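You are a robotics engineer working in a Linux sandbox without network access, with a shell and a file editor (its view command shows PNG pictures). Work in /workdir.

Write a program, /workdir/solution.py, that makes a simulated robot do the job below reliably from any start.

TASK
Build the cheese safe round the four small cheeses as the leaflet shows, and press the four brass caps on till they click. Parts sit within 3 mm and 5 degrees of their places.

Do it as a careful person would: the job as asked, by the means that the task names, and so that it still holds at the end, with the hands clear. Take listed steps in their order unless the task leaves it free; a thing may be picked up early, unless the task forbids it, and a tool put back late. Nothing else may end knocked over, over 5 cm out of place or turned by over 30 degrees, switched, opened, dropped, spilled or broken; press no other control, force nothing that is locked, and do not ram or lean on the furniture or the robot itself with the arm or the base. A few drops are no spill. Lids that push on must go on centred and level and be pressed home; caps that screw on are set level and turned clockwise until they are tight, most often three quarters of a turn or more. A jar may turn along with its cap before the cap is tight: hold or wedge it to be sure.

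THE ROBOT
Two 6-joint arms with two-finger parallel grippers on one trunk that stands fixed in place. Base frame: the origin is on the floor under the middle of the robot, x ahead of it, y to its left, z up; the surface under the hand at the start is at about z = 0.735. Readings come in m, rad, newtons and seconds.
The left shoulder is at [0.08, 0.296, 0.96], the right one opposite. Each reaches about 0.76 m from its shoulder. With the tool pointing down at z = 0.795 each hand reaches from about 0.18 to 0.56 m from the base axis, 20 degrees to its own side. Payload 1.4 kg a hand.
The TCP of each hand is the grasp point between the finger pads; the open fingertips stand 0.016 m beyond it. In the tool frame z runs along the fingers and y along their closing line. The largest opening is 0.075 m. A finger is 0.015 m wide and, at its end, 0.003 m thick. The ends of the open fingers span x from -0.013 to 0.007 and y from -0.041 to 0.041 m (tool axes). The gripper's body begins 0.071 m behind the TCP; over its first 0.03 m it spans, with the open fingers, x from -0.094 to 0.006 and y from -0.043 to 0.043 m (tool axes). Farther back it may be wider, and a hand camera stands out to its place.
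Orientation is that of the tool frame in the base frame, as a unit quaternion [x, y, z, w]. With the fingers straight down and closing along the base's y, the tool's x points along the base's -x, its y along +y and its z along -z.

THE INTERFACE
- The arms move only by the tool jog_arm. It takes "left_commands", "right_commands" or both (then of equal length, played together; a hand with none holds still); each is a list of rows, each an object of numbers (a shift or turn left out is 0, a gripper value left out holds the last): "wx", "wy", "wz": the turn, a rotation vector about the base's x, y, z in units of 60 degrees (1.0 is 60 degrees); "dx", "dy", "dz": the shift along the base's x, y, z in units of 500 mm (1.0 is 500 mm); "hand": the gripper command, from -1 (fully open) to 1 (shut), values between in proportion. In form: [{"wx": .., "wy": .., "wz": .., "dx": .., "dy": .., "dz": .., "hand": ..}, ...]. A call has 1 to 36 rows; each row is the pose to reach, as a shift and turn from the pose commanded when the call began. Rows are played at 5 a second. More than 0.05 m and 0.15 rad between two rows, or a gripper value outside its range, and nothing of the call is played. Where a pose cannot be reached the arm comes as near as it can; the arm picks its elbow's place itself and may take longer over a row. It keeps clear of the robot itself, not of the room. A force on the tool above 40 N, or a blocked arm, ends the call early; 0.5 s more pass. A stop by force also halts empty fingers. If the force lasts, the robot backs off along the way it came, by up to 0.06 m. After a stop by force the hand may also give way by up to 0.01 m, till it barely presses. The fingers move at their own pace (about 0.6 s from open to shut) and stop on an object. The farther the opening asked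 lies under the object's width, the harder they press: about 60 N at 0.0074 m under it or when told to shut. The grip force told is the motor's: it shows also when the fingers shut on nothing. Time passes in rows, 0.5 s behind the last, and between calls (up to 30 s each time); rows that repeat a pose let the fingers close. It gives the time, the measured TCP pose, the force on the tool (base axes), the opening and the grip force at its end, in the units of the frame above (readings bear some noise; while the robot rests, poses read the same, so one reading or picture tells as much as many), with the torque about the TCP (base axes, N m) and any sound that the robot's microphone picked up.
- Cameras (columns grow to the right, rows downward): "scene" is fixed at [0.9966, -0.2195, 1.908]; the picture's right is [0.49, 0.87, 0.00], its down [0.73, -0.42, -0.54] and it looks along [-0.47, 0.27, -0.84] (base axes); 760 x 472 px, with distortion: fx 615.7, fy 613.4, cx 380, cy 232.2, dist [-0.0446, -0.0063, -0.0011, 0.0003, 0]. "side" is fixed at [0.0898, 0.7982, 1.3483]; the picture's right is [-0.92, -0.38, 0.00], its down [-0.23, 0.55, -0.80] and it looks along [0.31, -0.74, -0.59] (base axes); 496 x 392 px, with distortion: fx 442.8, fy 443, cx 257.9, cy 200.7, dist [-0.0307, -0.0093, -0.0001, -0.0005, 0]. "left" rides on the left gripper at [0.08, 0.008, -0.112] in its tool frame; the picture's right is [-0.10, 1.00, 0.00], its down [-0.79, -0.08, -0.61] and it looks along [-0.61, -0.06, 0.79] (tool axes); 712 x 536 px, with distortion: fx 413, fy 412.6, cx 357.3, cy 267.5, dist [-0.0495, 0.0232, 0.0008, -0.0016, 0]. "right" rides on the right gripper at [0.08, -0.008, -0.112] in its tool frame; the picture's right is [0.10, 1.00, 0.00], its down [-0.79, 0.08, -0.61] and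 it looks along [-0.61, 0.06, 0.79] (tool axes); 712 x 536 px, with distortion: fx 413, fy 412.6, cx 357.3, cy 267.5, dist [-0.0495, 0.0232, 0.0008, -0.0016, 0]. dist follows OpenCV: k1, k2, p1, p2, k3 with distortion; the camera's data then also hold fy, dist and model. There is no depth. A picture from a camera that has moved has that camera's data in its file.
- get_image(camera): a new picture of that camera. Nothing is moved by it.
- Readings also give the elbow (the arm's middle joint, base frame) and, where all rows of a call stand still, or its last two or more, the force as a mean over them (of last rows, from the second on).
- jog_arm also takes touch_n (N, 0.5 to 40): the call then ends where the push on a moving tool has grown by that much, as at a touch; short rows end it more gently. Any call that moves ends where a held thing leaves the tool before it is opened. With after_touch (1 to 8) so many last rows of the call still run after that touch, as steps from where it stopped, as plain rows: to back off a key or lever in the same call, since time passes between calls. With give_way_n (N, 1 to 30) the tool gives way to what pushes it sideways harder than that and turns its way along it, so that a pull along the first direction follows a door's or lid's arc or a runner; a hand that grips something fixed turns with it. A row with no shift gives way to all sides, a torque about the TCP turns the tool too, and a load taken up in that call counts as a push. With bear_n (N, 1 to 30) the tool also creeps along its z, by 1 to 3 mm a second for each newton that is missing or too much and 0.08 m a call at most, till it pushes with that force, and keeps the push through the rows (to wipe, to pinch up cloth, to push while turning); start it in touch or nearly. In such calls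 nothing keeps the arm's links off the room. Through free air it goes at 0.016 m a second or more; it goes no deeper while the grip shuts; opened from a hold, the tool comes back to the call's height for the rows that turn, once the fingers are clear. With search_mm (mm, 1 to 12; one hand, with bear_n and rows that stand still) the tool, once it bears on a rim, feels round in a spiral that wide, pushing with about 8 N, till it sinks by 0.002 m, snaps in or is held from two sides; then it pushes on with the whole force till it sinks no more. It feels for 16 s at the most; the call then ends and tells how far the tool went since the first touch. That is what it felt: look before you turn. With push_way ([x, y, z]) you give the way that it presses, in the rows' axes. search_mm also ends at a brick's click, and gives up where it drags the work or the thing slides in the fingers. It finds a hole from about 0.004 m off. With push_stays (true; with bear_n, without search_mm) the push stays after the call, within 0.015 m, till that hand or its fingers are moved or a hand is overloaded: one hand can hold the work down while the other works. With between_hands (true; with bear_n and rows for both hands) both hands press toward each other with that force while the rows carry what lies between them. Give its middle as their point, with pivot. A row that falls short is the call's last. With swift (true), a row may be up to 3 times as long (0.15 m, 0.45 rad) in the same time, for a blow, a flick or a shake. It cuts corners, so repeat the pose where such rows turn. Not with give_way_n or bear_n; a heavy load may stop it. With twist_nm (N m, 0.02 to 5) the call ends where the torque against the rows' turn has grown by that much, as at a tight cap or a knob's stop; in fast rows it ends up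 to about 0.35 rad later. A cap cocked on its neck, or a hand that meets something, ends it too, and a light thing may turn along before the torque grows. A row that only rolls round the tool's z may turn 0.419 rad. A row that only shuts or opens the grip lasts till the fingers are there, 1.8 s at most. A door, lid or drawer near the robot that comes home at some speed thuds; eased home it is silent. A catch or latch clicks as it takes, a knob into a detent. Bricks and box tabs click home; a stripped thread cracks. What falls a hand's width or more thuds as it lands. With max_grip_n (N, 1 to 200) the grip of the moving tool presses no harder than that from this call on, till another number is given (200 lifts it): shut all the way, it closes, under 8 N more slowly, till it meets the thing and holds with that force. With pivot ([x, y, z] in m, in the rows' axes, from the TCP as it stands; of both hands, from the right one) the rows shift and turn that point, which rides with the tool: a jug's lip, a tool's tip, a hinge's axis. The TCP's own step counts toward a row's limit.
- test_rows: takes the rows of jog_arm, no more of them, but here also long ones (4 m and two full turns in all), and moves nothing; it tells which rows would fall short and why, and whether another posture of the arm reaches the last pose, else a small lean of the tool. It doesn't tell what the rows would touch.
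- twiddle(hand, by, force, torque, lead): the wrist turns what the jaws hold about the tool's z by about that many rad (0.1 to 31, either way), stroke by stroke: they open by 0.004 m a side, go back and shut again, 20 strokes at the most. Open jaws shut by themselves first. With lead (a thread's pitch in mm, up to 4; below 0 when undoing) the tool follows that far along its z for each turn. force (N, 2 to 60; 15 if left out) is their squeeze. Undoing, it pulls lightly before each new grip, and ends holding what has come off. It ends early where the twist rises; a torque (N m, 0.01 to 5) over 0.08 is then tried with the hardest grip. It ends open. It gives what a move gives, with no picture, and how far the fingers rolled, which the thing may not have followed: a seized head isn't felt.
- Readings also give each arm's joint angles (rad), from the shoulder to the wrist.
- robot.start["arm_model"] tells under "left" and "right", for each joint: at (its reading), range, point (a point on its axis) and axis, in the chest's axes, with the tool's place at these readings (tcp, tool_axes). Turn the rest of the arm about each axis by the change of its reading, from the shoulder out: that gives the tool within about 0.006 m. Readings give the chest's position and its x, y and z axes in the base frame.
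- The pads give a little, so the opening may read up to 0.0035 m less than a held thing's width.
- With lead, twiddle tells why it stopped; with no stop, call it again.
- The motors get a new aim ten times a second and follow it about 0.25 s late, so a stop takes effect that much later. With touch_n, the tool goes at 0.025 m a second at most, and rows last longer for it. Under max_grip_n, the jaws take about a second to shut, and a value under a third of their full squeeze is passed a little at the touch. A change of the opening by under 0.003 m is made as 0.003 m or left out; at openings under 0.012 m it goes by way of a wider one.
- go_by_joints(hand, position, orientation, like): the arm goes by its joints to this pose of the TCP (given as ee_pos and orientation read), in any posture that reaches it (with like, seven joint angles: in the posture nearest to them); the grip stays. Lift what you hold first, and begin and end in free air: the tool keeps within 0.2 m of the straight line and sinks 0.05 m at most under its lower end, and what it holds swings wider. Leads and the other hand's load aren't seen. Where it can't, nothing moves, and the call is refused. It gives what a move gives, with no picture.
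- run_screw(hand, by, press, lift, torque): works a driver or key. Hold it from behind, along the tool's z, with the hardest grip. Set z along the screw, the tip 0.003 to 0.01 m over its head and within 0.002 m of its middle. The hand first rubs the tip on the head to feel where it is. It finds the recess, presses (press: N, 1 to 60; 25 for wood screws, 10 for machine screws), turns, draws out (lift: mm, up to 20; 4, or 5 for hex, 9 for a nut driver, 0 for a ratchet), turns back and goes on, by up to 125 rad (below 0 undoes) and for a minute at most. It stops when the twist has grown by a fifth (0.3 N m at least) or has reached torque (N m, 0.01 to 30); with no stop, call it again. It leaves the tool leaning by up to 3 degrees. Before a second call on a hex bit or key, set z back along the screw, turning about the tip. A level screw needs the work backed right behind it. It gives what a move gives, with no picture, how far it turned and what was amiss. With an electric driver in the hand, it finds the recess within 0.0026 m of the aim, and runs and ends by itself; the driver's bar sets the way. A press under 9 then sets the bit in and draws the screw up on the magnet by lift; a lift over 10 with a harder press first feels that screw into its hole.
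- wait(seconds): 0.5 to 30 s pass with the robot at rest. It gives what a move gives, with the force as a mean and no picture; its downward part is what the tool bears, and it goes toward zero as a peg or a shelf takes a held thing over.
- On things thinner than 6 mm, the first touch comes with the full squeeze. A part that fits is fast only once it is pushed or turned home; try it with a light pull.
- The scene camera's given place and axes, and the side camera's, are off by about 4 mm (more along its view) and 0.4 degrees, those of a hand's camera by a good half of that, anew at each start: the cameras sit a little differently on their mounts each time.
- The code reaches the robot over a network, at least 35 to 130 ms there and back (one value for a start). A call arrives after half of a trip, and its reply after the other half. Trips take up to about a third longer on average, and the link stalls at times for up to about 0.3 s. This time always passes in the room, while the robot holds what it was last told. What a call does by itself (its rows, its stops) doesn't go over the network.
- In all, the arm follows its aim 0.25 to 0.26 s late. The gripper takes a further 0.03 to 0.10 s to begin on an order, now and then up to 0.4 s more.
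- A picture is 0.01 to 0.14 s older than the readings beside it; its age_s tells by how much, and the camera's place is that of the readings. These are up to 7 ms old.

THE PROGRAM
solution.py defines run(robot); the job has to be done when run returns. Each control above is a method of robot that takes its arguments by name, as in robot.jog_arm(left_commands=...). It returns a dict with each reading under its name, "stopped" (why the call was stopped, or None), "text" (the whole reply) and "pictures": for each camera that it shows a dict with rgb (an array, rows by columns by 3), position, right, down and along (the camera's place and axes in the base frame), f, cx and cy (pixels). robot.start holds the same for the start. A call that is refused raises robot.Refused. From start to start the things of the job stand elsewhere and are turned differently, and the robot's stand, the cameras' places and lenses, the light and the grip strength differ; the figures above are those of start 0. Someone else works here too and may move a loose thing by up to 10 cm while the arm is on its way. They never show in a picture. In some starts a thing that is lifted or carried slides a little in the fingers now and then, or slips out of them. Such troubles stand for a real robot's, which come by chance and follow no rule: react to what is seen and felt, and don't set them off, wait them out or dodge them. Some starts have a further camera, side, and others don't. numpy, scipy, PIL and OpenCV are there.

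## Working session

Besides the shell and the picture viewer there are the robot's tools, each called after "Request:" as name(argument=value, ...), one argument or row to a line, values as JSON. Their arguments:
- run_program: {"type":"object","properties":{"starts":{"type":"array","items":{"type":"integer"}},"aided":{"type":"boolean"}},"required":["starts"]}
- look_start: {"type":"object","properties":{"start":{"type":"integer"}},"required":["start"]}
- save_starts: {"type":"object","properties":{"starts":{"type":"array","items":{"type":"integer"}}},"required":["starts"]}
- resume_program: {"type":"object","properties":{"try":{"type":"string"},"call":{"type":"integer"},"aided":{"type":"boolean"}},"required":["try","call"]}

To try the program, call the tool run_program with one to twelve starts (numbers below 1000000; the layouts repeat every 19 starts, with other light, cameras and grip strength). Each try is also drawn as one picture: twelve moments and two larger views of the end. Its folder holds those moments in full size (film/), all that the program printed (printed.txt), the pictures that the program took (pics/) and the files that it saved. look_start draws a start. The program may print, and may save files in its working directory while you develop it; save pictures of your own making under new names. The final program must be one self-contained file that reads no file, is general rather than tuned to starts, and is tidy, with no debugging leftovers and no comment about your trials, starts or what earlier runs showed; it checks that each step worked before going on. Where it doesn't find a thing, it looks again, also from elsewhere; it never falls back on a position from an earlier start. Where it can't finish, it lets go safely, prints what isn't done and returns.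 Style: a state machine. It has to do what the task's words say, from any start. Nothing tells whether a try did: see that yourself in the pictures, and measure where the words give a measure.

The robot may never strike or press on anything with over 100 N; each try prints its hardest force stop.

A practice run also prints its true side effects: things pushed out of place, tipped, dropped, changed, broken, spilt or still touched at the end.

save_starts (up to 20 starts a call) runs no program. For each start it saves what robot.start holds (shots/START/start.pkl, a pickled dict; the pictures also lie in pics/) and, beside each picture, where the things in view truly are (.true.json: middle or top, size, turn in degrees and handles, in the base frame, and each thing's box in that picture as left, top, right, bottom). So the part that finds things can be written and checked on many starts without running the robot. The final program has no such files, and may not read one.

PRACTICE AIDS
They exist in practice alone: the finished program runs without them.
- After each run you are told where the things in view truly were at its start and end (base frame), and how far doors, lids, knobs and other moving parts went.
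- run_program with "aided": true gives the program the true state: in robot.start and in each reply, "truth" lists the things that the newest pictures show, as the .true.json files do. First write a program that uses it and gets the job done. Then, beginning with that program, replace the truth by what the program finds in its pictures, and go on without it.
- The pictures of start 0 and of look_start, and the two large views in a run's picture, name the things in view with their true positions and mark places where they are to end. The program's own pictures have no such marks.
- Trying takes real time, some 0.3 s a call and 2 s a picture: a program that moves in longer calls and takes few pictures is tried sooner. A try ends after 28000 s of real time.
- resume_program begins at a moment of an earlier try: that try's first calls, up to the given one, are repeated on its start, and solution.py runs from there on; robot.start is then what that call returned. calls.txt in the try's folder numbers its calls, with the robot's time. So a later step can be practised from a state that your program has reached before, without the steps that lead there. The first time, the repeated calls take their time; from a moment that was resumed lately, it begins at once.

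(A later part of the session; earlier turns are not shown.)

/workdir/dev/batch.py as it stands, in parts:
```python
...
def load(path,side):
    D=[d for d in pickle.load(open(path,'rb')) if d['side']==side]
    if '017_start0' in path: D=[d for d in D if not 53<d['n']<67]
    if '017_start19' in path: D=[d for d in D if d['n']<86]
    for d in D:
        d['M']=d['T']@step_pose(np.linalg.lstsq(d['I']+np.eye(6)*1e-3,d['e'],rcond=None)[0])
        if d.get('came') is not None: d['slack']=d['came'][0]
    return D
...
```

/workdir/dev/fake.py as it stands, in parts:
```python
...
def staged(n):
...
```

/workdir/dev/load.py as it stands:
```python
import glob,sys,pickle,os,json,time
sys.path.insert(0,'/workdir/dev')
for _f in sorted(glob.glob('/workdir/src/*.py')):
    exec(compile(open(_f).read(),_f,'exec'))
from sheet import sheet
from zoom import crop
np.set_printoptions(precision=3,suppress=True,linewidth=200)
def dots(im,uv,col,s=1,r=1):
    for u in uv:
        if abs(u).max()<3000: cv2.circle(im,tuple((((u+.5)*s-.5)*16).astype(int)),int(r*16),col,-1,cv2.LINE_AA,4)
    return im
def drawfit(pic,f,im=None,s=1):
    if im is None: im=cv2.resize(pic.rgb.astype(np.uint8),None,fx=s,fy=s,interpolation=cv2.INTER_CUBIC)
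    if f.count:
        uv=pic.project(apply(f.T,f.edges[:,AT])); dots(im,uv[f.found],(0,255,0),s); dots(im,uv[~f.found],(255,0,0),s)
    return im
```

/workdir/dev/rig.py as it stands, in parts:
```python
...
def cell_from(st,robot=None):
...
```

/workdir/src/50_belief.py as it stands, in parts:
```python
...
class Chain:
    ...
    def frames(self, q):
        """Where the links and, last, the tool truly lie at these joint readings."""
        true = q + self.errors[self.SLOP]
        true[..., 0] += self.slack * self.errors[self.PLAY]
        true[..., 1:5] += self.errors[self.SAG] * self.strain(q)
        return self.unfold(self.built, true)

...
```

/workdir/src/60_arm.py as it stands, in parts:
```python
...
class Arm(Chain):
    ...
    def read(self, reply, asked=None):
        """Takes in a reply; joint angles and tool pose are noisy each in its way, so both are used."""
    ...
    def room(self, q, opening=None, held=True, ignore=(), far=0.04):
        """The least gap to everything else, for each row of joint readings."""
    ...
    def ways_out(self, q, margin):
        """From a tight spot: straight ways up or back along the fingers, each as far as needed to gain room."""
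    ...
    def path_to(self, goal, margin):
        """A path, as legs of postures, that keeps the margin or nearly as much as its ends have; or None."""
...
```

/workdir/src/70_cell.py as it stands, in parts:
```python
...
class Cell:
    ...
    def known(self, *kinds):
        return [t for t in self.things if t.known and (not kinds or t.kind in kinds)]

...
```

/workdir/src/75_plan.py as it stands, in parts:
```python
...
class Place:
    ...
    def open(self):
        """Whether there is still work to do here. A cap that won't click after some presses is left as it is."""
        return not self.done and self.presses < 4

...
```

```bash
cd /workdir && cat src/75_plan.py && cat dev/rig.py
```

```text
# ---------------------------------------------------------------- the places in the safe

def about_z(count):
    return pose(rz(np.arange(count) * 2 * np.pi / count))


class Place:
    """Where one part belongs: a pose on a thing that is there before it."""

    fall = 0.016            # a fall this deep counts as much as a tight grip

    def __init__(self, kind, carrier, at, turn=0.0):
        self.kind, self.carrier, self.thing, self.done, self.presses = kind, carrier, None, False, 0
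        self.local = pose(rz(turn), np.array(at) * MM)
        self.turns = about_z({"panel": 2, "cheese": 24, "cap": 24}.get(kind, 4))
        self.entry = {"rack": RECESS, "cheese": 3, "post": SHOULDER, "panel": POST_TOP - SHOULDER, "roof": 23, "cap": 11}[kind] * MM
        self.proud = 0.006 * (kind == "cap")        # how high it may stand until it is pressed on
        self.shorts = np.array({"panel": (0, 8, 16, 24, 32), "cap": (0, 5)}.get(kind, (0,))) * MM

    @property
    def open(self):
        """Whether there is still work to do here. A cap that won't click after some presses is left as it is."""
        return not self.done and self.presses < 4

    def suits(self, offset):
        """Whether a part that is off the seat by this much sits in it."""
        tilt, sideways = np.linalg.norm(offset[3:5]), np.linalg.norm(offset[:2])
        return sideways < 2.8 * MM and offset[2] < self.proud + 2.2 * MM and tilt < {"cheese": 4.5, "cap": 12}.get(self.kind, 2.2) * DEG

    def fill(self, thing, seat):
        self.thing, thing.home, self.done, base = thing, True, self.kind != "cap", self.carrier.thing
        if self.kind in ("post", "panel"):
            thing.reset(inv(base.T) @ seat, spread(0.3, 0.3), base)
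            base.carry(base.members + [thing])

    def empty(self):
        self.carrier.thing.carry([t for t in self.carrier.thing.members if t is not self.thing])
        self.thing.home, self.thing, self.done = False, None, False

    def seats(self):
        """The poses in which the part is right. It first meets the safe by entry above them, and may be let go by shorts above."""
        T = self.carrier.thing.T if self.carrier.thing else self.carrier.seats()[0]
        return T @ self.local @ self.turns


class Station:
    """Free spots on the table, where a part is put down to be taken anew."""

    entry, shorts, fall = 0.0, np.array([1, 4, 7]) * MM, 0.003

    def __init__(self, poses):
        self.poses = poses

    def seats(self):
        return self.poses


def yard(base, *things):
    """Spots on the bare table: under and between things that lie on it, and from them to the base."""
    feet = np.vstack([base.middle] + [apply(t.T, (t.shape.high - 0.015) * np.c_[CORNERS, np.zeros(4)]) for t in things])
    sides, grid = ConvexHull(feet[:, :2]).equations, spots(np.arange(0.24, 0.7, 0.02), np.arange(-0.5, 0.5, 0.02), TABLE)
    return grid[(grid[:, :2] @ sides[:, :2].T + sides[:, 2]).max(1) < 0]


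def places(base):
    """All places, step by step as the leaflet has them."""
    ground = Place("rack", None, (0, 0, 0))
    ground.thing = base
    rack = Place("rack", ground, (0, 0, BASE_TOP - RECESS))
    cheeses = [Place("cheese", rack, (*RING * c, DECK)) for c in CORNERS]
    posts = [Place("post", ground, (*SOCKET * c, BASE_TOP - SHOULDER)) for c in CORNERS]
    panels = [Place("panel", ground, (*SOCKET * (CORNERS[k - 1] + CORNERS[k]) / 2, BASE_TOP), (k + 1) * np.pi / 2)
              for k in range(4)]
    eaves = BASE_TOP - SHOULDER + POST_TOP
    roof = Place("roof", ground, (0, 0, eaves))
    caps = [Place("cap", ground, (*SOCKET * c, eaves + PLATE + 1)) for c in CORNERS]
    return [[rack], cheeses, posts, panels, [roof], caps]


# ---------------------------------------------------------------- choosing a hand and a grip
# A grip is the tool's pose in the axes of a part. Its hold is that pose once the jaws have squared the part.

LYING_CAP = pose(ry(np.pi / 2), (0, 0, 0.009))
HOVER = 0.028


class Handling:
    """How one kind of part is gripped; lengths come in mm."""

    def __init__(self, width, force, spare, lift, choices):
        self.width, self.force = width * MM, force
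        self.wide, self.ajar = (width + 2 * spare) * MM, (width + 9) * MM       # the opening before and after the hold
        self.lift = lift * MM                                                   # straight up from where it stood
        self.grips, self.holds, self.costs = map(np.array, zip(*choices))


def upright_grips(turns, spots, tilts):
    for turn, (x, z, cost), tilt in itertools.product(about_z(turns), spots, tilts):
        grip = turn @ tool_pose((x * MM, 0, z * MM), 0, tilt * DEG)
        yield grip, grip, cost + (tilt / 45) ** 2


def lying_cap_grips(yaws, banks):
    """Across the cap or end to end, with the fingertips just off the table. The jaws may be askew to it, and banked."""
    tips = hand_balls(34)[hand_balls(34)[:, 2] > 0]
    for yaw, bank, tilt in itertools.product(yaws, banks, range(-40, 66, 5)):
        square = 90 * round(yaw / 90)
        T = pose(rx(bank * DEG) @ ry(-tilt * DEG) @ DOWN, (0, 0, 0.009)) @ shift(0, 0, -0.009)
        low = placed(T, tips)
        T = moved(T, UP * max(0, 0.002 - (low[:, 2] - low[:, 3]).min()))
        held = T @ shift(0, apply(inv(T), (0, 0, 0.009))[1], 0)
        frames = [inv(LYING_CAP) @ pose(rz(a * DEG), (0.012 if square % 180 else 0.009, 0, 0)) for a in (yaw, square)]
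        if bank == 0 or square % 180 == 0:
            yield frames[0] @ T, frames[1] @ held, (tilt / 60) ** 2 + (bank / 18) ** 2 + abs(yaw - square) / 20 + square % 180 / 90


HANDLING = {
    "rack": Handling(14, 60, 10, 35, upright_grips(24, [(0, 38, 0), (0, 43, 0.4)], range(-20, 66, 7))),
    "cheese": Handling(40.5, 2, 8, 35, [*upright_grips(24, [(0, 24, 0)], range(-30, 55, 7)),
                                        *upright_grips(36, [(-6, 25, 1)], range(38, 55, 4))]),
    "post": Handling(22, 60, 9, 40, upright_grips(4, [(0, 105, 0), (0, 90, 0), (0, 72, 0.1), (0, 55, 0.4)], range(-20, 81, 10))),
    "panel": Handling(12, 60, 10, 35, upright_grips(2, [(x, 107, abs(x) / 30) for x in range(-40, 41, 20)], range(-30, 81, 10))),
    "roof": Handling(26, 60, 10, 35, upright_grips(24, [(0, 41, 0)], range(-20, 51, 10))),
    "cap": Handling(18, 60, 8, 35, upright_grips(24, [(0, 21, 0)], range(-20, 51, 10))),
    "lying cap": Handling(18, 60, 8, 35, lying_cap_grips((0, 180), (-12, 0, 12))),
    "far cap": Handling(18, 60, 9, 35, lying_cap_grips([a + b for a in range(0, 360, 90) for b in (-20, 0, 20)], range(-36, 37, 12))),
}


def handling(kind, T, roughly=False):
    """How to grip a part that lies at T; roughly, if it only has to get to another spot on the table."""
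    if kind == "cap" and lean(T) > 1:
        return HANDLING["far cap" if roughly else "lying cap"]
    return HANDLING[kind]


def awkwardness(arm, T, opening, ignore=(), need=1.5 * MM):
    """For tool poses: nought if easy, more near the joints' limits and near things, infinite if impossible."""
    q, spare = arm.joints_for(T, 2)
    cost, ok = np.full(len(T), np.inf), spare > 0.05
    if ok.any():
        gap = arm.room(q[ok], opening, False, (arm.other, *ignore), 0.025)
        tight = (np.clip(0.01 - gap, 0, 1) / 0.007) ** 2 + (0.025 - gap) * 15
        cost[ok] = np.where(gap > need, tight, np.inf) + (np.clip(0.35 - spare[ok], 0, 1) / 0.2) ** 2 + 0.1 * q[ok, 4] ** 2
    return cost


def along(arm, T, heights, opening, ignore=(), cost=0.0):
    """The mean awkwardness at these heights above tool poses, added to a cost."""
    flat, cost = T.reshape(-1, 4, 4), (np.zeros(T.shape[:-2]) + cost).ravel()
    for height in heights:
        ok = np.isfinite(cost)
        if ok.any():
            cost[ok] += awkwardness(arm, moved(flat[ok], UP * height), opening, ignore) / len(heights)
    return cost.reshape(T.shape[:-2])


def cost_to_take(arm, thing, how, T, ks=slice(None)):
    """For a part at each of the poses T, the cost of taking it with each grip."""
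    return along(arm, T[..., None, :, :] @ how.grips[ks], (0, how.lift + 0.015), how.wide, [thing], how.costs[ks])


def cost_to_put(arm, thing, how, place, ks, bias=0.0):
    """For each grip: the cost of the easiest seat, which one that is, and how far above it the hand lets go."""
    seats = place.seats()
    T, tilt = seats[:, None] @ how.holds[ks], lean(seats[0] @ how.holds[ks] @ pose(DOWN))
    above = along(arm, T, (place.entry + HOVER, max(place.entry, place.shorts[-1])), how.ajar, [thing], bias + 0.3 * tilt ** 2)
    cost = np.vstack([along(arm, T, [short], how.ajar, [thing], above) + short / place.fall for short in place.shorts])
    best = cost.argmin(0)
    return cost.min(0), best % len(seats), place.shorts[best // len(seats)]


def easiest(cost, count):
    return np.argsort(cost)[:min(count, np.isfinite(cost).sum())]


class Move:
    """The easiest way to take one of some things to a place; with some whim, another good one."""

    def __init__(self, cell, things, place, bias=0.0, whim=0.0):
        self.cost, self.place, self.origin = np.inf, place, None
        for thing, arm in itertools.product(things, cell.arms.values()):
            how = handling(thing.kind, thing.T, isinstance(place, Station))
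            take = cost_to_take(arm, thing, how, thing.T) + cell.rng.uniform(0, whim, len(how.grips))
            ks = easiest(take, 100)
            if len(ks):
                put, turns, shorts = cost_to_put(arm, thing, how, place, ks, bias)
                k = np.argmin(take[ks] + put)
                if take[ks[k]] + put[k] < self.cost:
                    self.cost, self.thing, self.arm, self.how = take[ks[k]] + put[k], thing, arm, how
                    self.grip, self.hold, self.turn, self.short = how.grips[ks[k]], how.holds[ks[k]], turns[k], shorts[k]


def can_take(cell, thing):
    how = handling(thing.kind, thing.T, True)
    return min(cost_to_take(arm, thing, how, thing.T).min() for arm in cell.arms.values()) < 6


def detour(cell, thing, steps, yard):
    """The move to a free spot in the yard from which a thing gets best to a free place in the last of these steps."""
    rest = LYING_CAP if thing.kind == "cap" and lean(thing.T) > 1 else np.eye(4)
    middle = apply(rest, thing.shape.middle) * (1, 1, 0)
    room = clearance(np.c_[yard + UP * 0.005, 0 * yard[:, 0]][:, None], cell.obstacles([thing]), 0.2)
    free = yard[room > (thing.shape.high - thing.shape.low).max() / 2 + 0.017]
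    if not len(free):
        return Move(cell, [], None)
    free = free[cell.rng.permutation(len(free))[:40]]
    poses = (pose(None, free)[:, None] @ about_z(18) @ moved(rest, -middle)).reshape(-1, 4, 4)
    how, onward = handling(thing.kind, rest), np.full(len(poses), np.inf)
    for arm in cell.arms.values():
        with cell.when_filled(steps[:-1]):
            put = np.min([cost_to_put(arm, thing, how, goal, slice(None))[0] for goal in steps[-1] if not goal.thing], 0)
        ks = easiest(put + how.costs, 14)
        with cell.when_filled(steps):
            if len(ks):
                onward = np.minimum(onward, (cost_to_take(arm, thing, how, poses, ks) + put[ks]).min(1))
    best = easiest(onward, 60)
    return Move(cell, [thing] if len(best) else [], Station(poses[best]), onward[best, None])
# development rig: loads the sources, adds logging, state files and truth helpers
exec(open('/workdir/dev/load.py').read()); exec(open('/workdir/dev/truth.py').read())
import copy
U=np.array([1e3]*3+[1/DEG]*3)
np.set_printoptions(precision=2,suppress=True,linewidth=220)
_log=open('log.txt','w') if '/runs/' in os.getcwd() or not os.getcwd().endswith('workdir') else sys.stdout
CALLS=[0]
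def log(*a): print('[%d]'%CALLS[0],*a,file=_log,flush=True)
class Counted:
    def __init__(s,r,n=0): s.r=r; s.start=r.start; s.Refused=r.Refused; CALLS[0]=n; s.last=r.start
    def __getattr__(s,k):
        f=getattr(s.r,k)
        def g(**kw):
            out=f(**kw); CALLS[0]+=1; s.last=out; return out
        return g
def add_thing(cell,k,T,cov):
    th=next(t for t in cell.things if t.kind==k and not t.known); th.reset(T,cov); th.known=th.sure=True; cell.chart(); return th
def seed_from_truth(cell):
    for t in cell.robot.start['truth']:
        k,T=true_pose(t)
        if k:
            tilt=0.05 if k in('base','roof','rack') else 1.0 if t['tilt']==0 else 12
            A=adjoint(shift(0,0,.013*(k=='cheese')))
            add_thing(cell,k,T,A@spread(np.array([.5,.5,.3]),np.array([tilt,tilt,.01 if k in('cheese','cap') else .5]))@A.T)
ALLSHAPES=list(SHAPES.values())+[c.shape for v in CLUES.values() for c in v]
def state_of(cell):
    nodes=cell.belief.nodes; S=[]
    for n in nodes:
        d={k:(('node',nodes.index(v)) if any(v is m for m in nodes) else v) for k,v in n.__dict__.items() if k not in('belief','cell','shape','reply','members','whole')}
        if hasattr(n,'members'): d['members']=[nodes.index(m) for m in n.members]
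        if hasattr(n,'shape'): d['shape']=ALLSHAPES.index(n.shape)
        S.append((type(n).__name__,d))
    return dict(cov=cell.belief.cov,nodes=S,cameras={k:nodes.index(v) for k,v in cell.cameras.items()},things=[nodes.index(t) for t in cell.things],call=CALLS[0],more={k:v for k,v in cell.__dict__.items() if k in('dropped','unseen','last_loss','snaps','ground')})
def cell_from(st,robot=None):
    cell=Cell.__new__(Cell); cell.robot=robot; cell.belief=B=Belief(); cell.rng=np.random.default_rng(0); B.cov=st['cov'].copy()
    B.nodes=[globals()[c].__new__(globals()[c]) for c,d in st['nodes']]
    for n,(c,d) in zip(B.nodes,st['nodes']):
        n.belief=B
        for k,v in d.items(): setattr(n,k,B.nodes[v[1]] if isinstance(v,tuple) and len(v)==2 and isinstance(v[0],str) and v[0]=='node' else v.copy() if isinstance(v,np.ndarray) else v)
        if c=='Arm': n.cell=cell
        if c=='Thing': n.handy=d.get('handy',False); n.shape=ALLSHAPES[n.shape]
    for n in B.nodes:
        if isinstance(n,Thing): n.glances=getattr(n,'glances',0); M=[B.nodes[i] for i in getattr(n,'members',[])]; n.members=[]; n.whole=None; M and n.carry(M)
        if isinstance(n,Arm) and not hasattr(n,'sent'): n.sent=n.aim
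    cell.last_loss=PATCHES.mean(0); cell.snaps=0; cell.dropped=[]; cell.ground=0.16+3*np.maximum(CHART[...,0]-.6,0)
    cell.arms={n.side:n for n in B.nodes if isinstance(n,Arm)}; cell.left,cell.right=cell.arms['left'],cell.arms['right']
    cell.cameras={k:B.nodes[i] for k,i in st['cameras'].items()}; cell.things=[B.nodes[i] for i in st['things']]
    cell.__dict__.update(copy.deepcopy(st['more'])); cell.imagined=[]; cell.chart(); lenses(cell)
    return cell
def save(cell,name,**extra): pickle.dump(dict(state_of(cell),extra=extra),open(name,'wb'))
def name_of(cell,t): return '%s%d'%(t.kind,[u for u in cell.things if u.kind==t.kind].index(t))
_snap,_match,_study=Cell.shoot,Cell.match,Cell.study
FITS=[]
def snap(cell,cam):
    reply=cell.call('get_image',camera=cam); data=reply['pictures'][cam]; cell.pic=Picture(cam,data); cell.truth=reply.get('truth')
    if _log is not sys.stdout: save(cell,'s%04d.pkl'%CALLS[0],cam=cam,truth=cell.truth,data={k:(cv2.imencode('.png',v)[1] if k=='rgb' else v) for k,v in data.items()})
    return cell.pic
def match(cell,pic,t,more=0):
    f=_match(cell,pic,t,more); FITS.append((t,f,pose_step(inv(cell.belief.relative(cell.cameras[pic.camera],t)[0])@f.T)*U)); return f
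def study(cell,pic,*wanted):
    FITS.clear(); t0=time.process_time(); seen=_study(cell,pic,*wanted); cam=pic.camera
    log('look',cam,'%.1fs'%(time.process_time()-t0),' | '.join('%s%s n%d s%.2f x%.0f d%.1f,%.1f,%.1f r%.1f'%('' if seen.get(t) else '!',name_of(cell,t),f.count,f.share,f.surprise,*d[:3],np.linalg.norm(d[3:])) for t,f,d in FITS))
    im=cv2.resize(pic.rgb.astype(np.uint8),None,fx=1.5,fy=1.5,interpolation=cv2.INTER_CUBIC)
    for t,f in {t:f for t,f,d in FITS}.items(): drawfit(pic,f,im,1.5)
    cell.overlay=im
    if _log is not sys.stdout: cv2.imwrite('l%04d.jpg'%CALLS[0],im[:,:,::-1])
    return seen
Cell.shoot=Cell.snap=snap; Cell.match,Cell.study=match,study
def replay(path):
    st=pickle.load(open(path,'rb')); cell=cell_from(st); d=dict(st['extra']['data']); d['rgb']=cv2.imdecode(d['rgb'],1)
    class R:
        def get_image(s,camera): return {'pictures':{camera:d}}
    cell.robot=R(); return cell,st['extra']['cam']
def resume(robot,path):
    st=pickle.load(open(glob.glob('/workdir/runs/'+path)[0],'rb')); return cell_from(st,Counted(robot,st['call'])),st['extra']
note=log
def lenses(cell):
    st=pickle.load(open('/workdir/shots/0/start.pkl','rb')); cell.lenses={k:Picture(k,v) for k,v in st['pictures'].items()}
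def save_builder(b,state):
    cell=b.cell; ix=lambda t: None if t is None else cell.things.index(t); P=sum(b.steps,[]) if b.steps else []
    d={k:v for k,v in b.__dict__.items() if k not in('cell','steps','move','arm','thing','how','glances','resume')}
    H=lambda h:[k for k in HANDLING if HANDLING[k] is h][0]
    m=None if not b.move else {k:(v.side if k=='arm' else ix(v) if k=='thing' else H(v) if k=='how' else (P.index(v) if v in P else v.poses) if k=='place' else v) for k,v in b.move.__dict__.items()}
    save(cell,'b%04d.pkl'%CALLS[0],state=state.__name__,placed=[ix(p.thing) for p in P],done=[p.done for p in P],presses=[p.presses for p in P],resume=b.resume.__name__,now=(b.arm and b.arm.side,ix(b.thing),b.how and H(b.how)),move=m,rest=d)
def load_builder(robot,path):
    cell,ex=resume(robot,path); b=Builder(cell); b.__dict__.update(ex['rest']); b.steps=places(cell.known('base')[0]) if ex['placed'] else []; P=sum(b.steps or [],[])
    for p,i in zip(P,ex['placed']): p.thing=None if i is None else cell.things[i]
    for p,d in zip(P,ex.get('done',[])): p.done=d
    for p,d in zip(P,ex.get('presses',[])): p.presses=d
    if 'done' not in ex:
        for p in P:
            if p.thing: p.fill(p.thing,min(p.seats(),key=lambda T:apart(T,p.thing.T)[1]))
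    b.resume=getattr(b,ex.get('resume','choose'))
    if ex['move']:
        b.move=m=Move.__new__(Move); m.__dict__.update(ex['move']); m.arm=b.arm=cell.arms[m.arm]; m.thing=b.thing=cell.things[m.thing]
        m.place=P[m.place] if isinstance(m.place,int) else Station(m.place); m.how=b.how=HANDLING[m.how]
    if ex.get('now') and ex['now'][0]: b.arm,b.thing,b.how=cell.arms[ex['now'][0]],cell.things[ex['now'][1]],HANDLING[ex['now'][2]]
    return b,getattr(b,ex['state'])
def true_error(b):
    "error of the estimated part against its carrier, in the seat's axes (aided runs)"
    tr=getattr(b.cell,'truth',None); t=b.thing; base=b.cell.known('base')[0]
    if not tr: return ''
    B=[u for u in tr if 'base' in u['name']]; M=[u for u in tr if t.kind in u['name']]
    if not B or not M: return ''
    Bt=true_pose(B[0])[1]; Bt=min(Bt@about_z(4),key=lambda T:apart(T,base.T)[1]); E=Bt@inv(base.T)@t.T; u=min(M,key=lambda u:np.linalg.norm(u['centre']-E[:3,3]))
    d=(apply(E,(0,0,u['size'][2]/2))-u['centre'])@(Bt@inv(base.T)@b.seat())[:3,:3]/MM
    if np.linalg.norm(d)>40: return ''
    return 'ERR %.1f %.1f %.1f yaw %.1f tilt %.1f/%.1f'%(*d,wrap(heading(E[:3,0])-u['yaw']*DEG,np.pi/2)/DEG*(t.kind not in('cheese','cap')),lean(E)/DEG,u['tilt'])
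def drive(b,state,stop=lambda b,s:False,most=8,steps=MOST_STEPS):
    for _ in range(steps):
        save_builder(b,state); log('==',state.__name__)
        if stop(b,state): return
        try: state=state()
        except Trouble as e:
            log('TROUBLE',e); print('T',CALLS[0],str(e)[:60]); b.mishaps+=1; b.retries+=1; state=b.recover
        if state is None or b.mishaps>=most: break
    log('== end'); b.lay_down(); b.finish()
def compare(cell,n):
    D=layout(n%19); out=[]; B=cell.known('base')
    for k,c in KIT.items():
        K=cell.known(k)
        if len(K)<c: out.append('MISS %s x%d'%(k,c-len(K)))
        out+=['UNSURE '+k for t in K if not t.sure]
        for T in D.get(k,[]):
            if not K: continue
            m=SHAPES[k].middle; t=min(K,key=lambda t:np.linalg.norm(apply(t.T,m)-apply(T,m))); d=apply(t.T,m)-apply(T,m)
            if B: d-=(B[0].T[:3,3]-D['base'][0][:3,3])*[1,1,0]
            e=np.linalg.norm(d)*1000
            a=np.degrees(np.arccos(np.clip(t.T[:3,2]@T[:3,2],-1,1))) if k=='cap' else abs(lean(t.T)/DEG-[u['tilt'] for u in things_of(n%19) if 'cheese' in u['name'] and np.linalg.norm(u['centre']-apply(T,m))<.005][0]) if k=='cheese' else abs(wrap(heading(t.T[:3,0])-heading(T[:3,0]),np.pi if k in('rack','panel') else np.pi/2))/DEG
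            if e>5 or a>(8 if k in('cap','cheese') else 2): out.append('%s e%.0f a%.0f'%(k,e,a))
    return out
def which(cell):
    B=cell.known('base')[0].T[:2,3]; R=cell.known('roof')[0].T[:2,3]
    return min(range(19),key=lambda n:np.linalg.norm(layout(n)['base'][0][:2,3]-B)+np.linalg.norm(layout(n)['roof'][0][:2,3]-R))
_call=Cell.call
def spy(cell,control,**kw):
    r=_call(cell,control,**kw); cell.last_truth=r.get('truth')
    if r.get('heard'): log('HEARD',r['heard'])
    return r
Cell.call=spy
```

```bash
cd /workdir && export OMP_NUM_THREADS=1; (timeout 500 python3 dev/t.py 17 > /tmp/t17.txt 2>&1 & timeout 500 python3 dev/t.py 8 > /tmp/t8.txt 2>&1; wait); tail -n 40 /tmp/t17.txt /tmp/t8.txt | cut -c1-170
```

```text
==> /tmp/t17.txt <==
[0] move rack right 0.2 [ 0.5  -0.11  0.73] [0.44 0.07 0.76] Place tilt 15 15 [ 0.  0. 38.] 0.0
[29] move cheese left 0.5 [ 0.26 -0.08  0.74] [0.47 0.04 0.77] Place tilt 5 5 [ 0.  0. 24.] 0.0
[61] move cheese left 0.6 [0.23 0.13 0.74] [0.47 0.1  0.77] Place tilt 2 2 [ 0.  0. 24.] 0.0
[89] move cheese left 0.8 [ 0.4  -0.12  0.73] [0.41 0.1  0.77] Place tilt 19 19 [ 0.  0. 24.] 0.0
[119] move cheese left 1.0 [0.61 0.11 0.73] [0.41 0.04 0.77] Place tilt 26 26 [ 0.  0. 24.] 0.0
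[150] move post left 0.9 [0.55 0.31 0.74] [ 0.51 -0.    0.75] Place tilt 30 30 [  0.   0. 105.] 0.0
[182] move post left 0.2 [0.55 0.36 0.74] [0.37 0.14 0.75] Place tilt 10 10 [ 0.  0. 72.] 0.0
[211] move post left 0.6 [0.55 0.21 0.74] [0.51 0.14 0.75] Place tilt 10 10 [ 0.  0. 72.] 0.0
[239] move post left 0.1 [0.55 0.26 0.74] [ 0.37 -0.    0.75] Place tilt 10 10 [ 0.  0. 90.] 0.0
[268] move panel right 3.0 [0.27 0.29 0.74] [0.51 0.07 0.76] Place tilt 60 60 [  0.   0. 107.] 0.008
[308] move panel left 0.6 [0.42 0.28 0.74] [ 0.44 -0.    0.76] Place tilt 30 30 [  0.   0. 107.] 0.0
[348] move panel left 0.5 [0.32 0.29 0.74] [0.37 0.07 0.76] Place tilt 20 20 [  0.   0. 107.] 0.0
[381] move panel left 0.3 [0.37 0.28 0.74] [0.44 0.14 0.76] Place tilt 20 20 [  0.   0. 107.] 0.0
[417] move roof right 0.5 [ 0.33 -0.29  0.73] [0.44 0.07 0.87] Place tilt 30 30 [ 0.  0. 41.] 0.0
[448] move cap left 4.3 [ 0.62 -0.04  0.74] [0.51 0.14 0.89] Place tilt 56 35 [-10.07   1.07  16.37] 0.005
nopath 450 left 0.022
nopath 450 left 0.014
[450] TROUBLE no free path
T 450 no free path
[450] move cap left 4.7 [ 0.62 -0.04  0.74] [0.51 0.14 0.89] Place tilt 56 35 [-10.07   1.07  16.37] 0.005
nopath 451 left 0.022
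nopath 451 left 0.014
[451] TROUBLE no free path
T 451 no free path
[451] move cap left 5.3 [ 0.62 -0.04  0.74] [0.51 0.14 0.89] Place tilt 56 35 [-10.07   1.07  16.37] 0.005
nopath 452 left 0.022
nopath 452 left 0.014
[452] TROUBLE no free path
T 452 no free path
[452] move cap left 6.3 [ 0.62 -0.04  0.74] [0.51 0.14 0.89] Place tilt 56 35 [-10.07   1.07  16.37] 0.005
[495] HEARD snap
[498] move cap right 1.7 [ 0.5  -0.22  0.74] [ 0.37 -0.    0.89] Place tilt 15 75 [-8.69  0.   11.33] 0.005
[540] HEARD snap
[543] move cap right 2.4 [ 0.62 -0.25  0.74] [0.37 0.14 0.89] Place tilt 40 50 [-8.29 -0.   14.79] 0.005
[587] HEARD snap
[590] move cap right 2.5 [ 0.61 -0.11  0.74] [ 0.51 -0.    0.89] Place tilt 40 50 [-8.29 -0.   14.79] 0.005
[634] HEARD snap
[637] == end
The cheese safe is built.
83.34282040596008 3856 [638]

==> /tmp/t8.txt <==
[0] move cap left 4.3 [0.64 0.08 0.74] [ 0.37 -0.14  0.74] Station tilt 35 35 [-8.67  5.16 12.  ] 0.001
[21] move rack right 0.5 [ 0.59 -0.17  0.73] [0.5  0.06 0.76] Place tilt 22 22 [ 0.  0. 38.] 0.0
[52] move cheese left 0.7 [0.34 0.09 0.74] [0.53 0.03 0.77] Place tilt 19 19 [ 0.  0. 24.] 0.0
[83] move cheese left 0.6 [ 0.3  -0.08  0.74] [0.52 0.09 0.77] Place tilt 12 12 [ 0.  0. 24.] 0.0
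[114] move cheese left 0.5 [0.34 0.16 0.74] [0.46 0.08 0.77] Place tilt 5 5 [ 0.  0. 24.] 0.0
[142] move cheese left 0.4 [0.36 0.02 0.74] [0.47 0.02 0.77] Place tilt 2 2 [ 0.  0. 24.] 0.0
[173] move post left 1.3 [0.56 0.19 0.74] [ 0.57 -0.01  0.75] Place tilt 40 40 [  0.   0. 105.] 0.0
[203] move post left 0.6 [0.56 0.24 0.74] [0.56 0.13 0.75] Place tilt 20 20 [  0.   0. 105.] 0.0
[231] move post left 0.6 [0.57 0.29 0.74] [ 0.43 -0.02  0.75] Place tilt 20 20 [  0.   0. 105.] 0.0
[260] move post left 0.2 [0.57 0.35 0.74] [0.42 0.12 0.75] Place tilt 20 20 [ 0.  0. 90.] 0.0
[290] move panel right 9.0 [0.31 0.29 0.74] [0.57 0.06 0.76] Place tilt 80 80 [  0.   0. 107.] 0.032
[330] move panel left 1.3 [0.46 0.29 0.74] [ 0.5  -0.01  0.76] Place tilt 40 40 [  0.   0. 107.] 0.0
[370] move panel left 0.6 [0.36 0.29 0.74] [0.43 0.05 0.76] Place tilt 30 30 [  0.   0. 107.] 0.0
[409] move panel left 0.6 [0.41 0.29 0.74] [0.49 0.13 0.76] Place tilt 30 30 [  0.   0. 107.] 0.0
[445] move roof right 0.9 [ 0.4  -0.27  0.73] [0.5  0.06 0.87] Place tilt 40 40 [ 0.  0. 41.] 0.0
[476] move cap right 4.5 [ 0.37 -0.14  0.74] [0.56 0.13 0.89] Place tilt 16 80 [-12.04  -1.84  10.56] 0.005
[524] HEARD snap
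[527] move cap right 4.7 [ 0.65 -0.02  0.74] [ 0.43 -0.22  0.74] Station tilt 51 51 [-10.74  -1.2    2.11] 0.001
[543] move cap right 1.7 [ 0.43 -0.22  0.74] [0.42 0.12 0.89] Place tilt 10 80 [-8.86  0.   10.56] 0.005
[584] HEARD snap
[626] == end
Not done: 2 x cap
180.782457113266 3831 [628]
```

```bash
cd /workdir && cat dev/fake.py && cat dev/caps.py && cat dev/truth.py && cat src/26_hand.py src/25_parts.py
```

```text
# kinematic stand-in robot: perfect arms, no pictures
class Fake:
    class Refused(Exception): pass
    def __init__(s,n):
        s.start=pickle.load(open(f'/workdir/shots/{n}/start.pkl','rb')); s.start['truth']=things_of(n)
        s.C={k:Chain(Belief(),k,np.zeros(6)) for k in SIDES}
        s.T={k:pose(Rotation.from_quat(s.start[k+'_orientation']).as_matrix(),s.start[k+'_ee_pos']) for k in SIDES}; s.op={k:.075 for k in SIDES}; s.width=lambda k:0; s.rows=0; s.heard=lambda:None
    def reply(s):
        r=dict(stopped=None,text='',pictures={},heard=s.heard())
        for k in SIDES:
            q=s.C[k].joints_for_reported(s.T[k]); T=s.C[k].reported(q); q=q*(np.ones(6) if k=='right' else np.array([-1,1,1,1,-1,-1]))+[0,0,0,0,np.pi/2,0]
            r.update({k+'_joint angles':list(np.insert(q,2,0)),k+'_ee_pos':T[:3,3],k+'_orientation':Rotation.from_matrix(T[:3,:3]).as_quat(),k+'_opening':s.op[k],k+'_grasp_force':0,k+'_wrist_force':[0,0,0]})
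        return r
    def get_image(s,camera): return dict(pictures={camera:s.start['pictures'][camera]})
    def go_by_joints(s,hand,position,orientation): s.T[hand]=pose(Rotation.from_quat(orientation).as_matrix(),position); return s.reply()
    def jog_arm(s,**kw):
        for k in SIDES:
            rows=kw.get(k+'_commands')
            if not rows: continue
            assert len(rows)<=36; T0=last=s.T[k]; s.rows+=len(rows)
            for r in rows:
                T=pose(rot(np.array([r['wx'],r['wy'],r['wz']])*60*DEG)@T0[:3,:3],T0[:3,3]+np.array([r['dx'],r['dy'],r['dz']])*.5); a,b=apart(last,T); last=T
                if a>.05 or b>.15: raise s.Refused('step %.3f %.3f'%(a,b))
                if 'hand' in r: s.op[k]=(1-r['hand'])/2*.075 if r['hand']<.99 else s.width(k)
            s.T[k]=last
        return s.reply()
def fixtures(cell):
    P=np.array([t.T[:3,3] for t in cell.known('post')]); d=P[P[:,1].argmax()]-P[P[:,1].argmin()]
    add_thing(cell,'stand',pose(rz(heading(d)),(*P.mean(0)[:2],TABLE)),spread(3,.3))
    P=np.array([t.T[:3,3] for t in cell.known('panel')]); d=P[P[:,0].argmax()]-P[P[:,0].argmin()]
    add_thing(cell,'holder',pose(rz(heading(d)),(*P.mean(0)[:2],TABLE)),spread(3,.3))
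def blind():
    Cell.look=lambda cell,cam,*w:{t:True for t in w}
def staged(n):
    "a cell for layout n with everything known: fixed cameras for leaflet and caps, truth for the rest"
    import gc; FITS.clear(); gc.collect()
    p='/workdir/dev/cells/%d.pkl'%n
    if not os.path.exists(p):
        cell=Cell(Counted(Fake(n))); truth=cell.robot.start['truth']; cell.robot.start['truth']=[t for t in truth if 'cap' not in t['name']]
        seed_from_truth(cell); fixtures(cell)
        for m in (n,n+19):
            c=Cell(Counted(Fake(m))); Builder(c).begin()
            for k in('leaflet','cap'):
                for t in c.known(k):
                    T=moved(t.T,(cell.known('base')[0].T[:3,3]-c.known('base')[0].T[:3,3])*[1,1,0])
                    if len(cell.known(k))<KIT[k] and all(np.linalg.norm(u.T[:3,3]-T[:3,3])>.035 for u in cell.known(k)) and (k!='leaflet' or abs(heading(T[:3,0]))<.15):
                        if k=='cap': T=pose(rz(heading(T[:3,2]))@ry(np.pi/2),(*T[:2,3],TABLE+.009))
                        add_thing(cell,k,T,spread(1,1))
        os.makedirs('/workdir/dev/cells',exist_ok=True); pickle.dump(state_of(cell),open(p,'wb'))
    F=Fake(n); cell=cell_from(pickle.load(open(p,'rb')),Counted(F)); return cell,F
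import sys
__name__='x'
exec(open('/workdir/dev/why.py').read())
def first_choose(run):
    for f in sorted(glob.glob(f'/workdir/runs/{run}/b*.pkl')):
        ex=pickle.load(open(f,'rb'))['extra']
        if ex['state']=='reach' or ex['state']=='choose': return run+'/'+os.path.basename(f)
for run in sys.argv[1:]:
    b,st=opened(first_choose(run)); cell=b.cell; print('==',run,cell.known('base')[0].T[:2,3],flush=True)
    for t in cell.known('cap'):
        t0=time.time()
        with cell.when_filled(b.steps):
            handy=can_take(cell,t); direct=[Move(cell,[t],p).cost for p in b.steps[-1]] if 0 else None
        with cell.when_filled(b.steps[:-1]): direct=np.array([Move(cell,[t],p).cost for p in b.steps[-1]])
        line='  cap %s axis %.0f handy %d direct %s'%(t.middle[:2],heading(t.T[:3,2])/DEG,handy,direct.round(1))
        if not handy:
            m=detour(cell,t,b.steps,b.yard); line+=' early %.1f take %s'%(m.cost,[round(float(cost_to_take(a,t,HANDLING['far cap'],t.T).min()),1) for a in cell.arms.values()])
        elif not np.isfinite(direct).all():
            with cell.when_filled(b.steps[:-1]): line+=' take %s'%[round(float(cost_to_take(a,t,HANDLING['far cap'],t.T).min()),1) for a in cell.arms.values()]
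        print(line,'%.0fs'%(time.time()-t0),flush=True)
def things_of(s):
    out=[]
    for f in sorted(glob.glob(f'/workdir/shots/{s}/pics/*.true.json')):
        for t in json.load(open(f))['things']:
            if not any(t['name']==u['name'] and t['centre']==u['centre'] for u in out): out.append(t)
    return out
def true_pose(t):
    k=[k for k in ('base','roof','panel','rack','post','cheese','cap') if k in t['name']]
    if not k: return None,None
    k=k[0]; h=t['size'][2]/2
    R=rz(np.radians(t['yaw']))@ry(np.radians(t['tilt']) if (t['tilt']>60 or k=='cap') else 0)
    return k,pose(R,t['centre'])@shift(0,0,-h)
def layout(s):
    D={k:[] for k in SHAPES}
    for t in things_of(s):
        k,T=true_pose(t)
        if k: D[k].append(T)
    return D


# ---------------------------------------------------------------- the hand
# A finger's sections, in mm along the tool's z: its rear edge's x, and its inner and outer face's y from the pad.

FINGER = np.array([(15.2, -4.5, 0, 2.6), (11.3, -8, 0, 3.2), (1.5, -17, 0, 5), (-12.2, -29, 0.8, 7.4),
                   (-30, -45.4, 1.9, 14.8), (-44, -62, 2.5, 20.7), (-57, -94, 3, 25), (-71, -94, 3, 25)])
FINGER_FRONT, WIDEST = 6.5, 0.075
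MOUNTS = {"left": pose(rot([-0.49668, -0.54725, 1.60188]), [0.0795, 0.0079, -0.1112]),
          "right": pose(rot([-0.53382, -0.48385, 1.41534]), [0.0795, -0.0077, -0.112])}


@functools.lru_cache(maxsize=None)
def hand_shape(opening_mm):
    """The gripper as it hides things from a camera, and the outline of its fingers."""
    solids, edges = [box((-95, 8), 50, (-110, -68)), box((-20, 9), 50, (-75, -56))], []
    for s in (1, -1):
        def at(x, y, z):
            return np.array([x, s * (opening_mm / 2 + y), z])
        for rows in (FINGER[:4], FINGER[3:6], FINGER[5:]):
            solids.append(Solid([at(x, y, z) * MM for z, rear, *faces in rows for x in (rear, FINGER_FRONT) for y in faces]))
        for (z0, rear0, inner0, outer0), (z1, rear1, inner1, outer1) in zip(FINGER[:5], FINGER[1:6]):
            edges.append(line(at(FINGER_FRONT, outer0, z0), at(FINGER_FRONT, outer1, z1), (0, -s, 0), (0, 0, 0), DARK, 2.5))
            if z1 > -40:
                edges.append(line(at(rear0, inner0, z0), at(rear1, inner1, z1), (0, s, 0), (0, 0, 0), DARK, 3))
        edges.append(line(at(FINGER_FRONT, 0, 15), at(-4.5, 0, 15), (0, s, 0), (0, 0, 0), DARK, 2.5))
    return Shape(solids, edges)


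@functools.lru_cache(maxsize=None)
def hand_balls(opening_mm):
    """The gripper and its camera as balls (x, y, z, radius), to keep them clear of things."""
    balls = []
    for z in (15.2, 10, 4, -3, -11, -20, -30, -42, -55, -68):
        rear, inner, outer = (np.interp(-z, -FINGER[:, 0], FINGER[:, k]) for k in (1, 2, 3))
        r = min((outer - inner) / 2, 7)
        for x in np.linspace(rear + r, FINGER_FRONT - r, int((FINGER_FRONT - rear) / (4 + r)) + 2):
            balls += [(x, s * (opening_mm / 2 + y), min(z, 15.2 - r), r) for s in (1, -1) for y in {inner + r, outer - r}]
    balls += [(x, y, -80, 13) for x in np.linspace(-82, -4, 5) for y in np.linspace(-36, 36, 5)]
    balls += [(-44, 0, z, 36) for z in (-110, -135, -160)]
    balls += [(x, 0, -123, 10) for x in (0, 20, 40, 60)] + [(87, y, -122, 18) for y in (-9, 9)]
    return np.array(balls) * MM


LIMBS = [(1, Shape([box(45, 45, (-40, 310))])), (2, Shape([box((-65, 35), 42, (-45, 290))])),
         (3, Shape([box(38, 38, (-30, 110)), box((-98, 0), 32, (42, 106))])), (5, Shape([box(32, 32, (-20, 70))]))]
LIMB_BALLS = [(k, np.array([(x, 0, z, r) for x, z, r in balls]) * MM) for k, balls in (
    (1, [(0, 130, 50), (0, 200, 50)]), (2, [(0, 0, 55), (-32, 50, 54), (-22, 115, 46), (-12, 180, 44)]),
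    (3, [(0, 0, 46), (-20, 45, 44), (-68, 74, 44)]), (4, [(0, 0, 44)]))]


# ---------------------------------------------------------------- the kit
# Sizes are in mm. Each part's origin is the middle of its foot, with z up as it stands in the safe.

SOCKET, RING, RECESS, BASE_TOP, SHOULDER, POST_TOP, DECK, PLATE = 70, 30, 7, 28, 15, 125, 9, 11


def carried(E, T):
    """Edge samples moved by a pose."""
    return np.c_[apply(T, E[:, AT]), (E[:, 3:CUE].reshape(-1, 3) @ T[:3, :3].T).reshape(-1, 9), E[:, CUE]]


def all_round(edges, turns=(0, 1, 2, 3)):
    """Edge samples repeated at quarter turns about z."""
    return [carried(np.vstack(edges), pose(rz(k * np.pi / 2))) for k in turns]


def base_shape():
    slab = Solid(np.array([(*(c * r), z) for c in CORNERS for r, z in ((88, 0), (90, 2.6), (90, 27.8), (89.8, BASE_TOP))]) * MM)
    sockets = [oblong(6.35, 6.35, BASE_TOP, WHITE, at=SOCKET * c, hole=True, pitch=2.5) for c in CORNERS]
    brim = line((90, -90, 27), (90, 90, 27), -UP, (1, 0, 0), DARK, 12)
    return Shape([box(90, 90, (0, BASE_TOP - RECESS))]
                 + [box(90, (56.5 * s, 90 * s), (0, BASE_TOP)) for s in (1, -1)]
                 + [box((56.5 * s, 90 * s), 90, (0, BASE_TOP)) for s in (1, -1)],
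                 [oblong(56.5, 56.5, BASE_TOP, LIGHT, hole=True, pitch=7)] + sockets + all_round([brim]), [(slab, WHITE)])


def rack_shape():
    middles = np.arange(-5, 6) * 10.4
    slats = np.vstack([line((-55, y, DECK), (55, y, DECK), (0, -1, 0), UP, LIGHT if y < 55 else ANY, 9) for y in middles + 3.5])
    slats = slats[np.abs(np.linalg.norm(np.abs(slats[:, :2]) / MM - RING, axis=1) - 23) > 5]
    ends = [line((55.6, y - 3, DECK), (55.6, y + 3, DECK), (-1, 0, 0), UP, ANY)[:1] for y in middles]
    out = circle(1 / MM, 0, BRASS, count=20)[:, AT]
    rings = [samples((out * r + (RING, RING, z)) * MM, np.cross(UP, out), out * (22.9 - r) + UP * (11.5 - z), out * side, BRASS)
             for r, z, side in ((23.8, DECK, 1), (22, 14, 1), (22, DECK, -1), (23.8, 14, -1))]
    peg = drum((7, DECK), (7, 46), (4.5, 49), sides=16)
    return Shape([box(55.5, 55.5, (0, DECK)), peg], all_round([slats] + ends, (0, 2)) + all_round(rings))


def cheese_shape(cue):
    body = drum((18.3, 0), (20.5, 8), (20.5, 18), (18.3, 26), sides=20)
    return Shape([body], [circle(18.2, 26, ANY, count=16)], [(body, cue)], rough=0.7)


def post_shape():
    out, edges = (1, 0, 0), [line((11, 11, SHOULDER), (11, 11, POST_TOP), (-1, -1, 0), (0, 0, 0), ANY, 8)]
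    for s in (1, -1):
        edges += [line((11, 3.2 * s, SHOULDER), (11, 3.2 * s, POST_TOP), (0, s, 0), out, LIGHT, 8),
                  line((11, 3.2 * s, POST_TOP), (11, 11 * s, POST_TOP), (-1, 0, 0), UP, ANY),
                  line((11, 3.2 * s, POST_TOP), (6, 3.2 * s, POST_TOP), (0, s, 0), UP, ANY),
                  line((11, 3.2 * s, SHOULDER), (11, 11 * s, SHOULDER), UP, out, ANY, 2.5)]
    pin = drum((3.9, POST_TOP), (3.9, 145.6), (1.8, 148), sides=16)
    return Shape([box(11, 11, (SHOULDER, POST_TOP)), box(6, 6, (0, SHOULDER)), pin], all_round(edges), [(pin, BRASS)])


def panel_shape():
    half, tip, top, edges = 58.25, 63.5, 109, []
    pane = np.array([(46.3, 6, 13.5), (46.3, 6, 96), (-46.3, 6, 96), (-46.3, 6, 13.5)])
    for s in (1, -1):
        face, end, back = np.array([0, s, 0]), np.array([1, 0, 0]), (0, -s, 0)
        edges += [line((0, 6 * s, top), (half, 6 * s, top), back, UP, GREEN, 7),
                  line((half, 6 * s, top), (half, 2 * s, top), -end, UP, GREEN),
                  line((0, 6 * s, 0), (half, 6 * s, 0), UP, face, GREEN, 7)]
        for x, y in ((half, 6 * s), (tip, 2.55 * s)):
            edges += [line((x, y, 5), (x, y, top - 5), *sides, GREEN, 11) for sides in ((back, end), (-end, face))]
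    edges += [line(a, b, np.cross((0, 1, 0), b - a), (0, 1, 0), GREEN, 9) for a, b in zip(pane, np.roll(pane, -1, 0))]
    bars = [box(half, 6, (0, 13)), box(half, 6, (96, top))]
    bars += [box((a * s, b * s), thick, (0, top)) for s in (1, -1) for a, b, thick in ((46.3, half, 6), (half, tip, 2.55))]
    return Shape(bars + [box(half, 0.2, (0, top))], all_round(edges, (0, 2)), painted=bars)


def roof_shape():
    hip = Solid(np.array([(*(c * r), z) for c in CORNERS for r, z in ((56, PLATE), (45.1, 23))]) * MM)
    knob = drum((10, 31), (13, 35), (13, 44), (11.5, 47), (6, 49), sides=20)
    holes = [circle(5.1, PLATE, LIGHT, at=SOCKET * c, hole=True, count=12) for c in CORNERS]
    ridges = [line((r, -r, z), (r, r, z), inward, facing, ANY, 16) for r, z, inward, facing in
              ((86, PLATE, -UP, (1, 0, 0)), (56, PLATE, UP, unit((1, 0, 0.2))), (45.1, 23, (-1, 0, 0), unit((1, 0, 0.2))))]
    plate = box(86, 86, (0, PLATE))
    return Shape([plate, hip, drum((8, 23), (8, 31)), knob], all_round(ridges) + holes, [(plate, GLOSSY), (knob, ANY)])


def cap_shape():
    body = drum((9, 0), (9, 15.4), (6.2, 20), (1, 24), sides=20)
    return Shape([body], [circle(4.4, 0, LIGHT, hole=True, count=10, facing=-0.3 * UP)], [(body, SHINY)])


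def leaflet_shape():
    """The card leans back from its lower edge, which runs along y."""
    corners = np.array([(0, 210, 5), (0, -210, 5), (149, -210, 262), (149, 210, 262)])
    card = Solid(np.vstack([corners, corners + (3, 0, -2)]) * MM)
    foot = box((0, 190), 210, (0, 3))
    struts = Solid(np.vstack([card.corners, foot.corners]) * (1, 0.5, 1))
    edges = [line(corners[k], corners[(k + 1) % 4], corners.mean(0) - corners[k], (0, 0, 0), ANY, 14) for k in (1, 2, 3)]
    return Shape([card, foot, struts], edges + [oblong(95, 210, 3, WHITE, at=(95, 0), pitch=10)], rough=1.5)


def slab_shape(half_x, half_y, height):
    body = box(half_x, half_y, (0, height))
    return Shape([body], [], [(body, DARK)])


SHAPES = {"base": base_shape(), "roof": roof_shape(), "panel": panel_shape(), "rack": rack_shape(), "post": post_shape(),
          "cheese": cheese_shape(WHITE), "shaded cheese": cheese_shape(ANY), "cap": cap_shape(), "leaflet": leaflet_shape(),
          "stand": slab_shape(104, 25, 21), "holder": slab_shape(96, 75, 18)}
ROWS = {"stand": ("post", [shift(k * 0.052, 0, 0.006) for k in (-1.5, -0.5, 0.5, 1.5)]),
        "holder": ("panel", [pose(rz(np.pi / 2), (k * 0.05, 0, 0.0045)) for k in (-1.5, -0.5, 0.5, 1.5)])}


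def joined(shape, parts):
    """One shape from a shape and the (pose, shape) parts that stand in it."""
    def moving(T, solid):
        return Solid(apply(T, solid.corners))

    parts = [(np.eye(4), shape), *parts]
    return Shape([moving(T, s) for T, part in parts for s in part.solids], [carried(part.edges, T) for T, part in parts],
                 [(moving(T, s), cue) for T, part in parts for s, cue in part.rims],
                 painted=[moving(T, s) for T, part in parts for s in part.painted])


def row_shape(kind):
    """A stand or holder with its four parts in it."""
    return joined(SHAPES[kind], [(T, SHAPES[ROWS[kind][0]]) for T in ROWS[kind][1]])
```

```bash
cd /workdir && export OMP_NUM_THREADS=1; cat > /tmp/n.py <<'E'
exec(open('/workdir/dev/rig.py').read()); exec(open('/workdir/dev/fake.py').read())
c,F=staged(8); print(len(c.known('cap')))
st=pickle.load(open('/tmp/noway17.pkl','rb')); cell=cell_from(st); arm=cell.arms[st['extra']['side']]; goal=st['extra']['goal']
print(arm.q, goal, arm.room(arm.q[None]), arm.room(goal[None]), arm.room(goal[None],ignore=[arm.other]), arm.frames(goal)[-1][:3,3], arm.T[:3,3], arm.other.T[:3,3], arm.opening)
for m in (.022,.014):
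    W=arm.ways_out(goal,m); print([(len(w),float(arm.room(w[-1][None])[0])) for w in W])
    for k in range(4):
        t0=time.time(); r=arm.path_to(goal,m); print(m,bool(r),time.time()-t0)
E
python3 /tmp/n.py
```

```text
4
[-0.09 -0.2   1.98  0.83  0.6   1.61] [-0.73  1.36  0.54  0.52 -0.74 -0.42] [0.04] [0.01] [0.01] [ 0.6  -0.05  0.8 ] [0.39 0.21 1.02] [ 0.29 -0.46  1.06] 0.034
[(1, 0.006210954993717658)]
0.022 False 2.1467700004577637
0.022 False 1.7577950954437256
0.022 False 2.0490245819091797
0.022 False 2.0689773559570312
[(1, 0.006210954993717658)]
0.014 False 1.8298289775848389
0.014 False 2.1372480392456055
0.014 False 2.0502355098724365
0.014 False 1.8252158164978027
```

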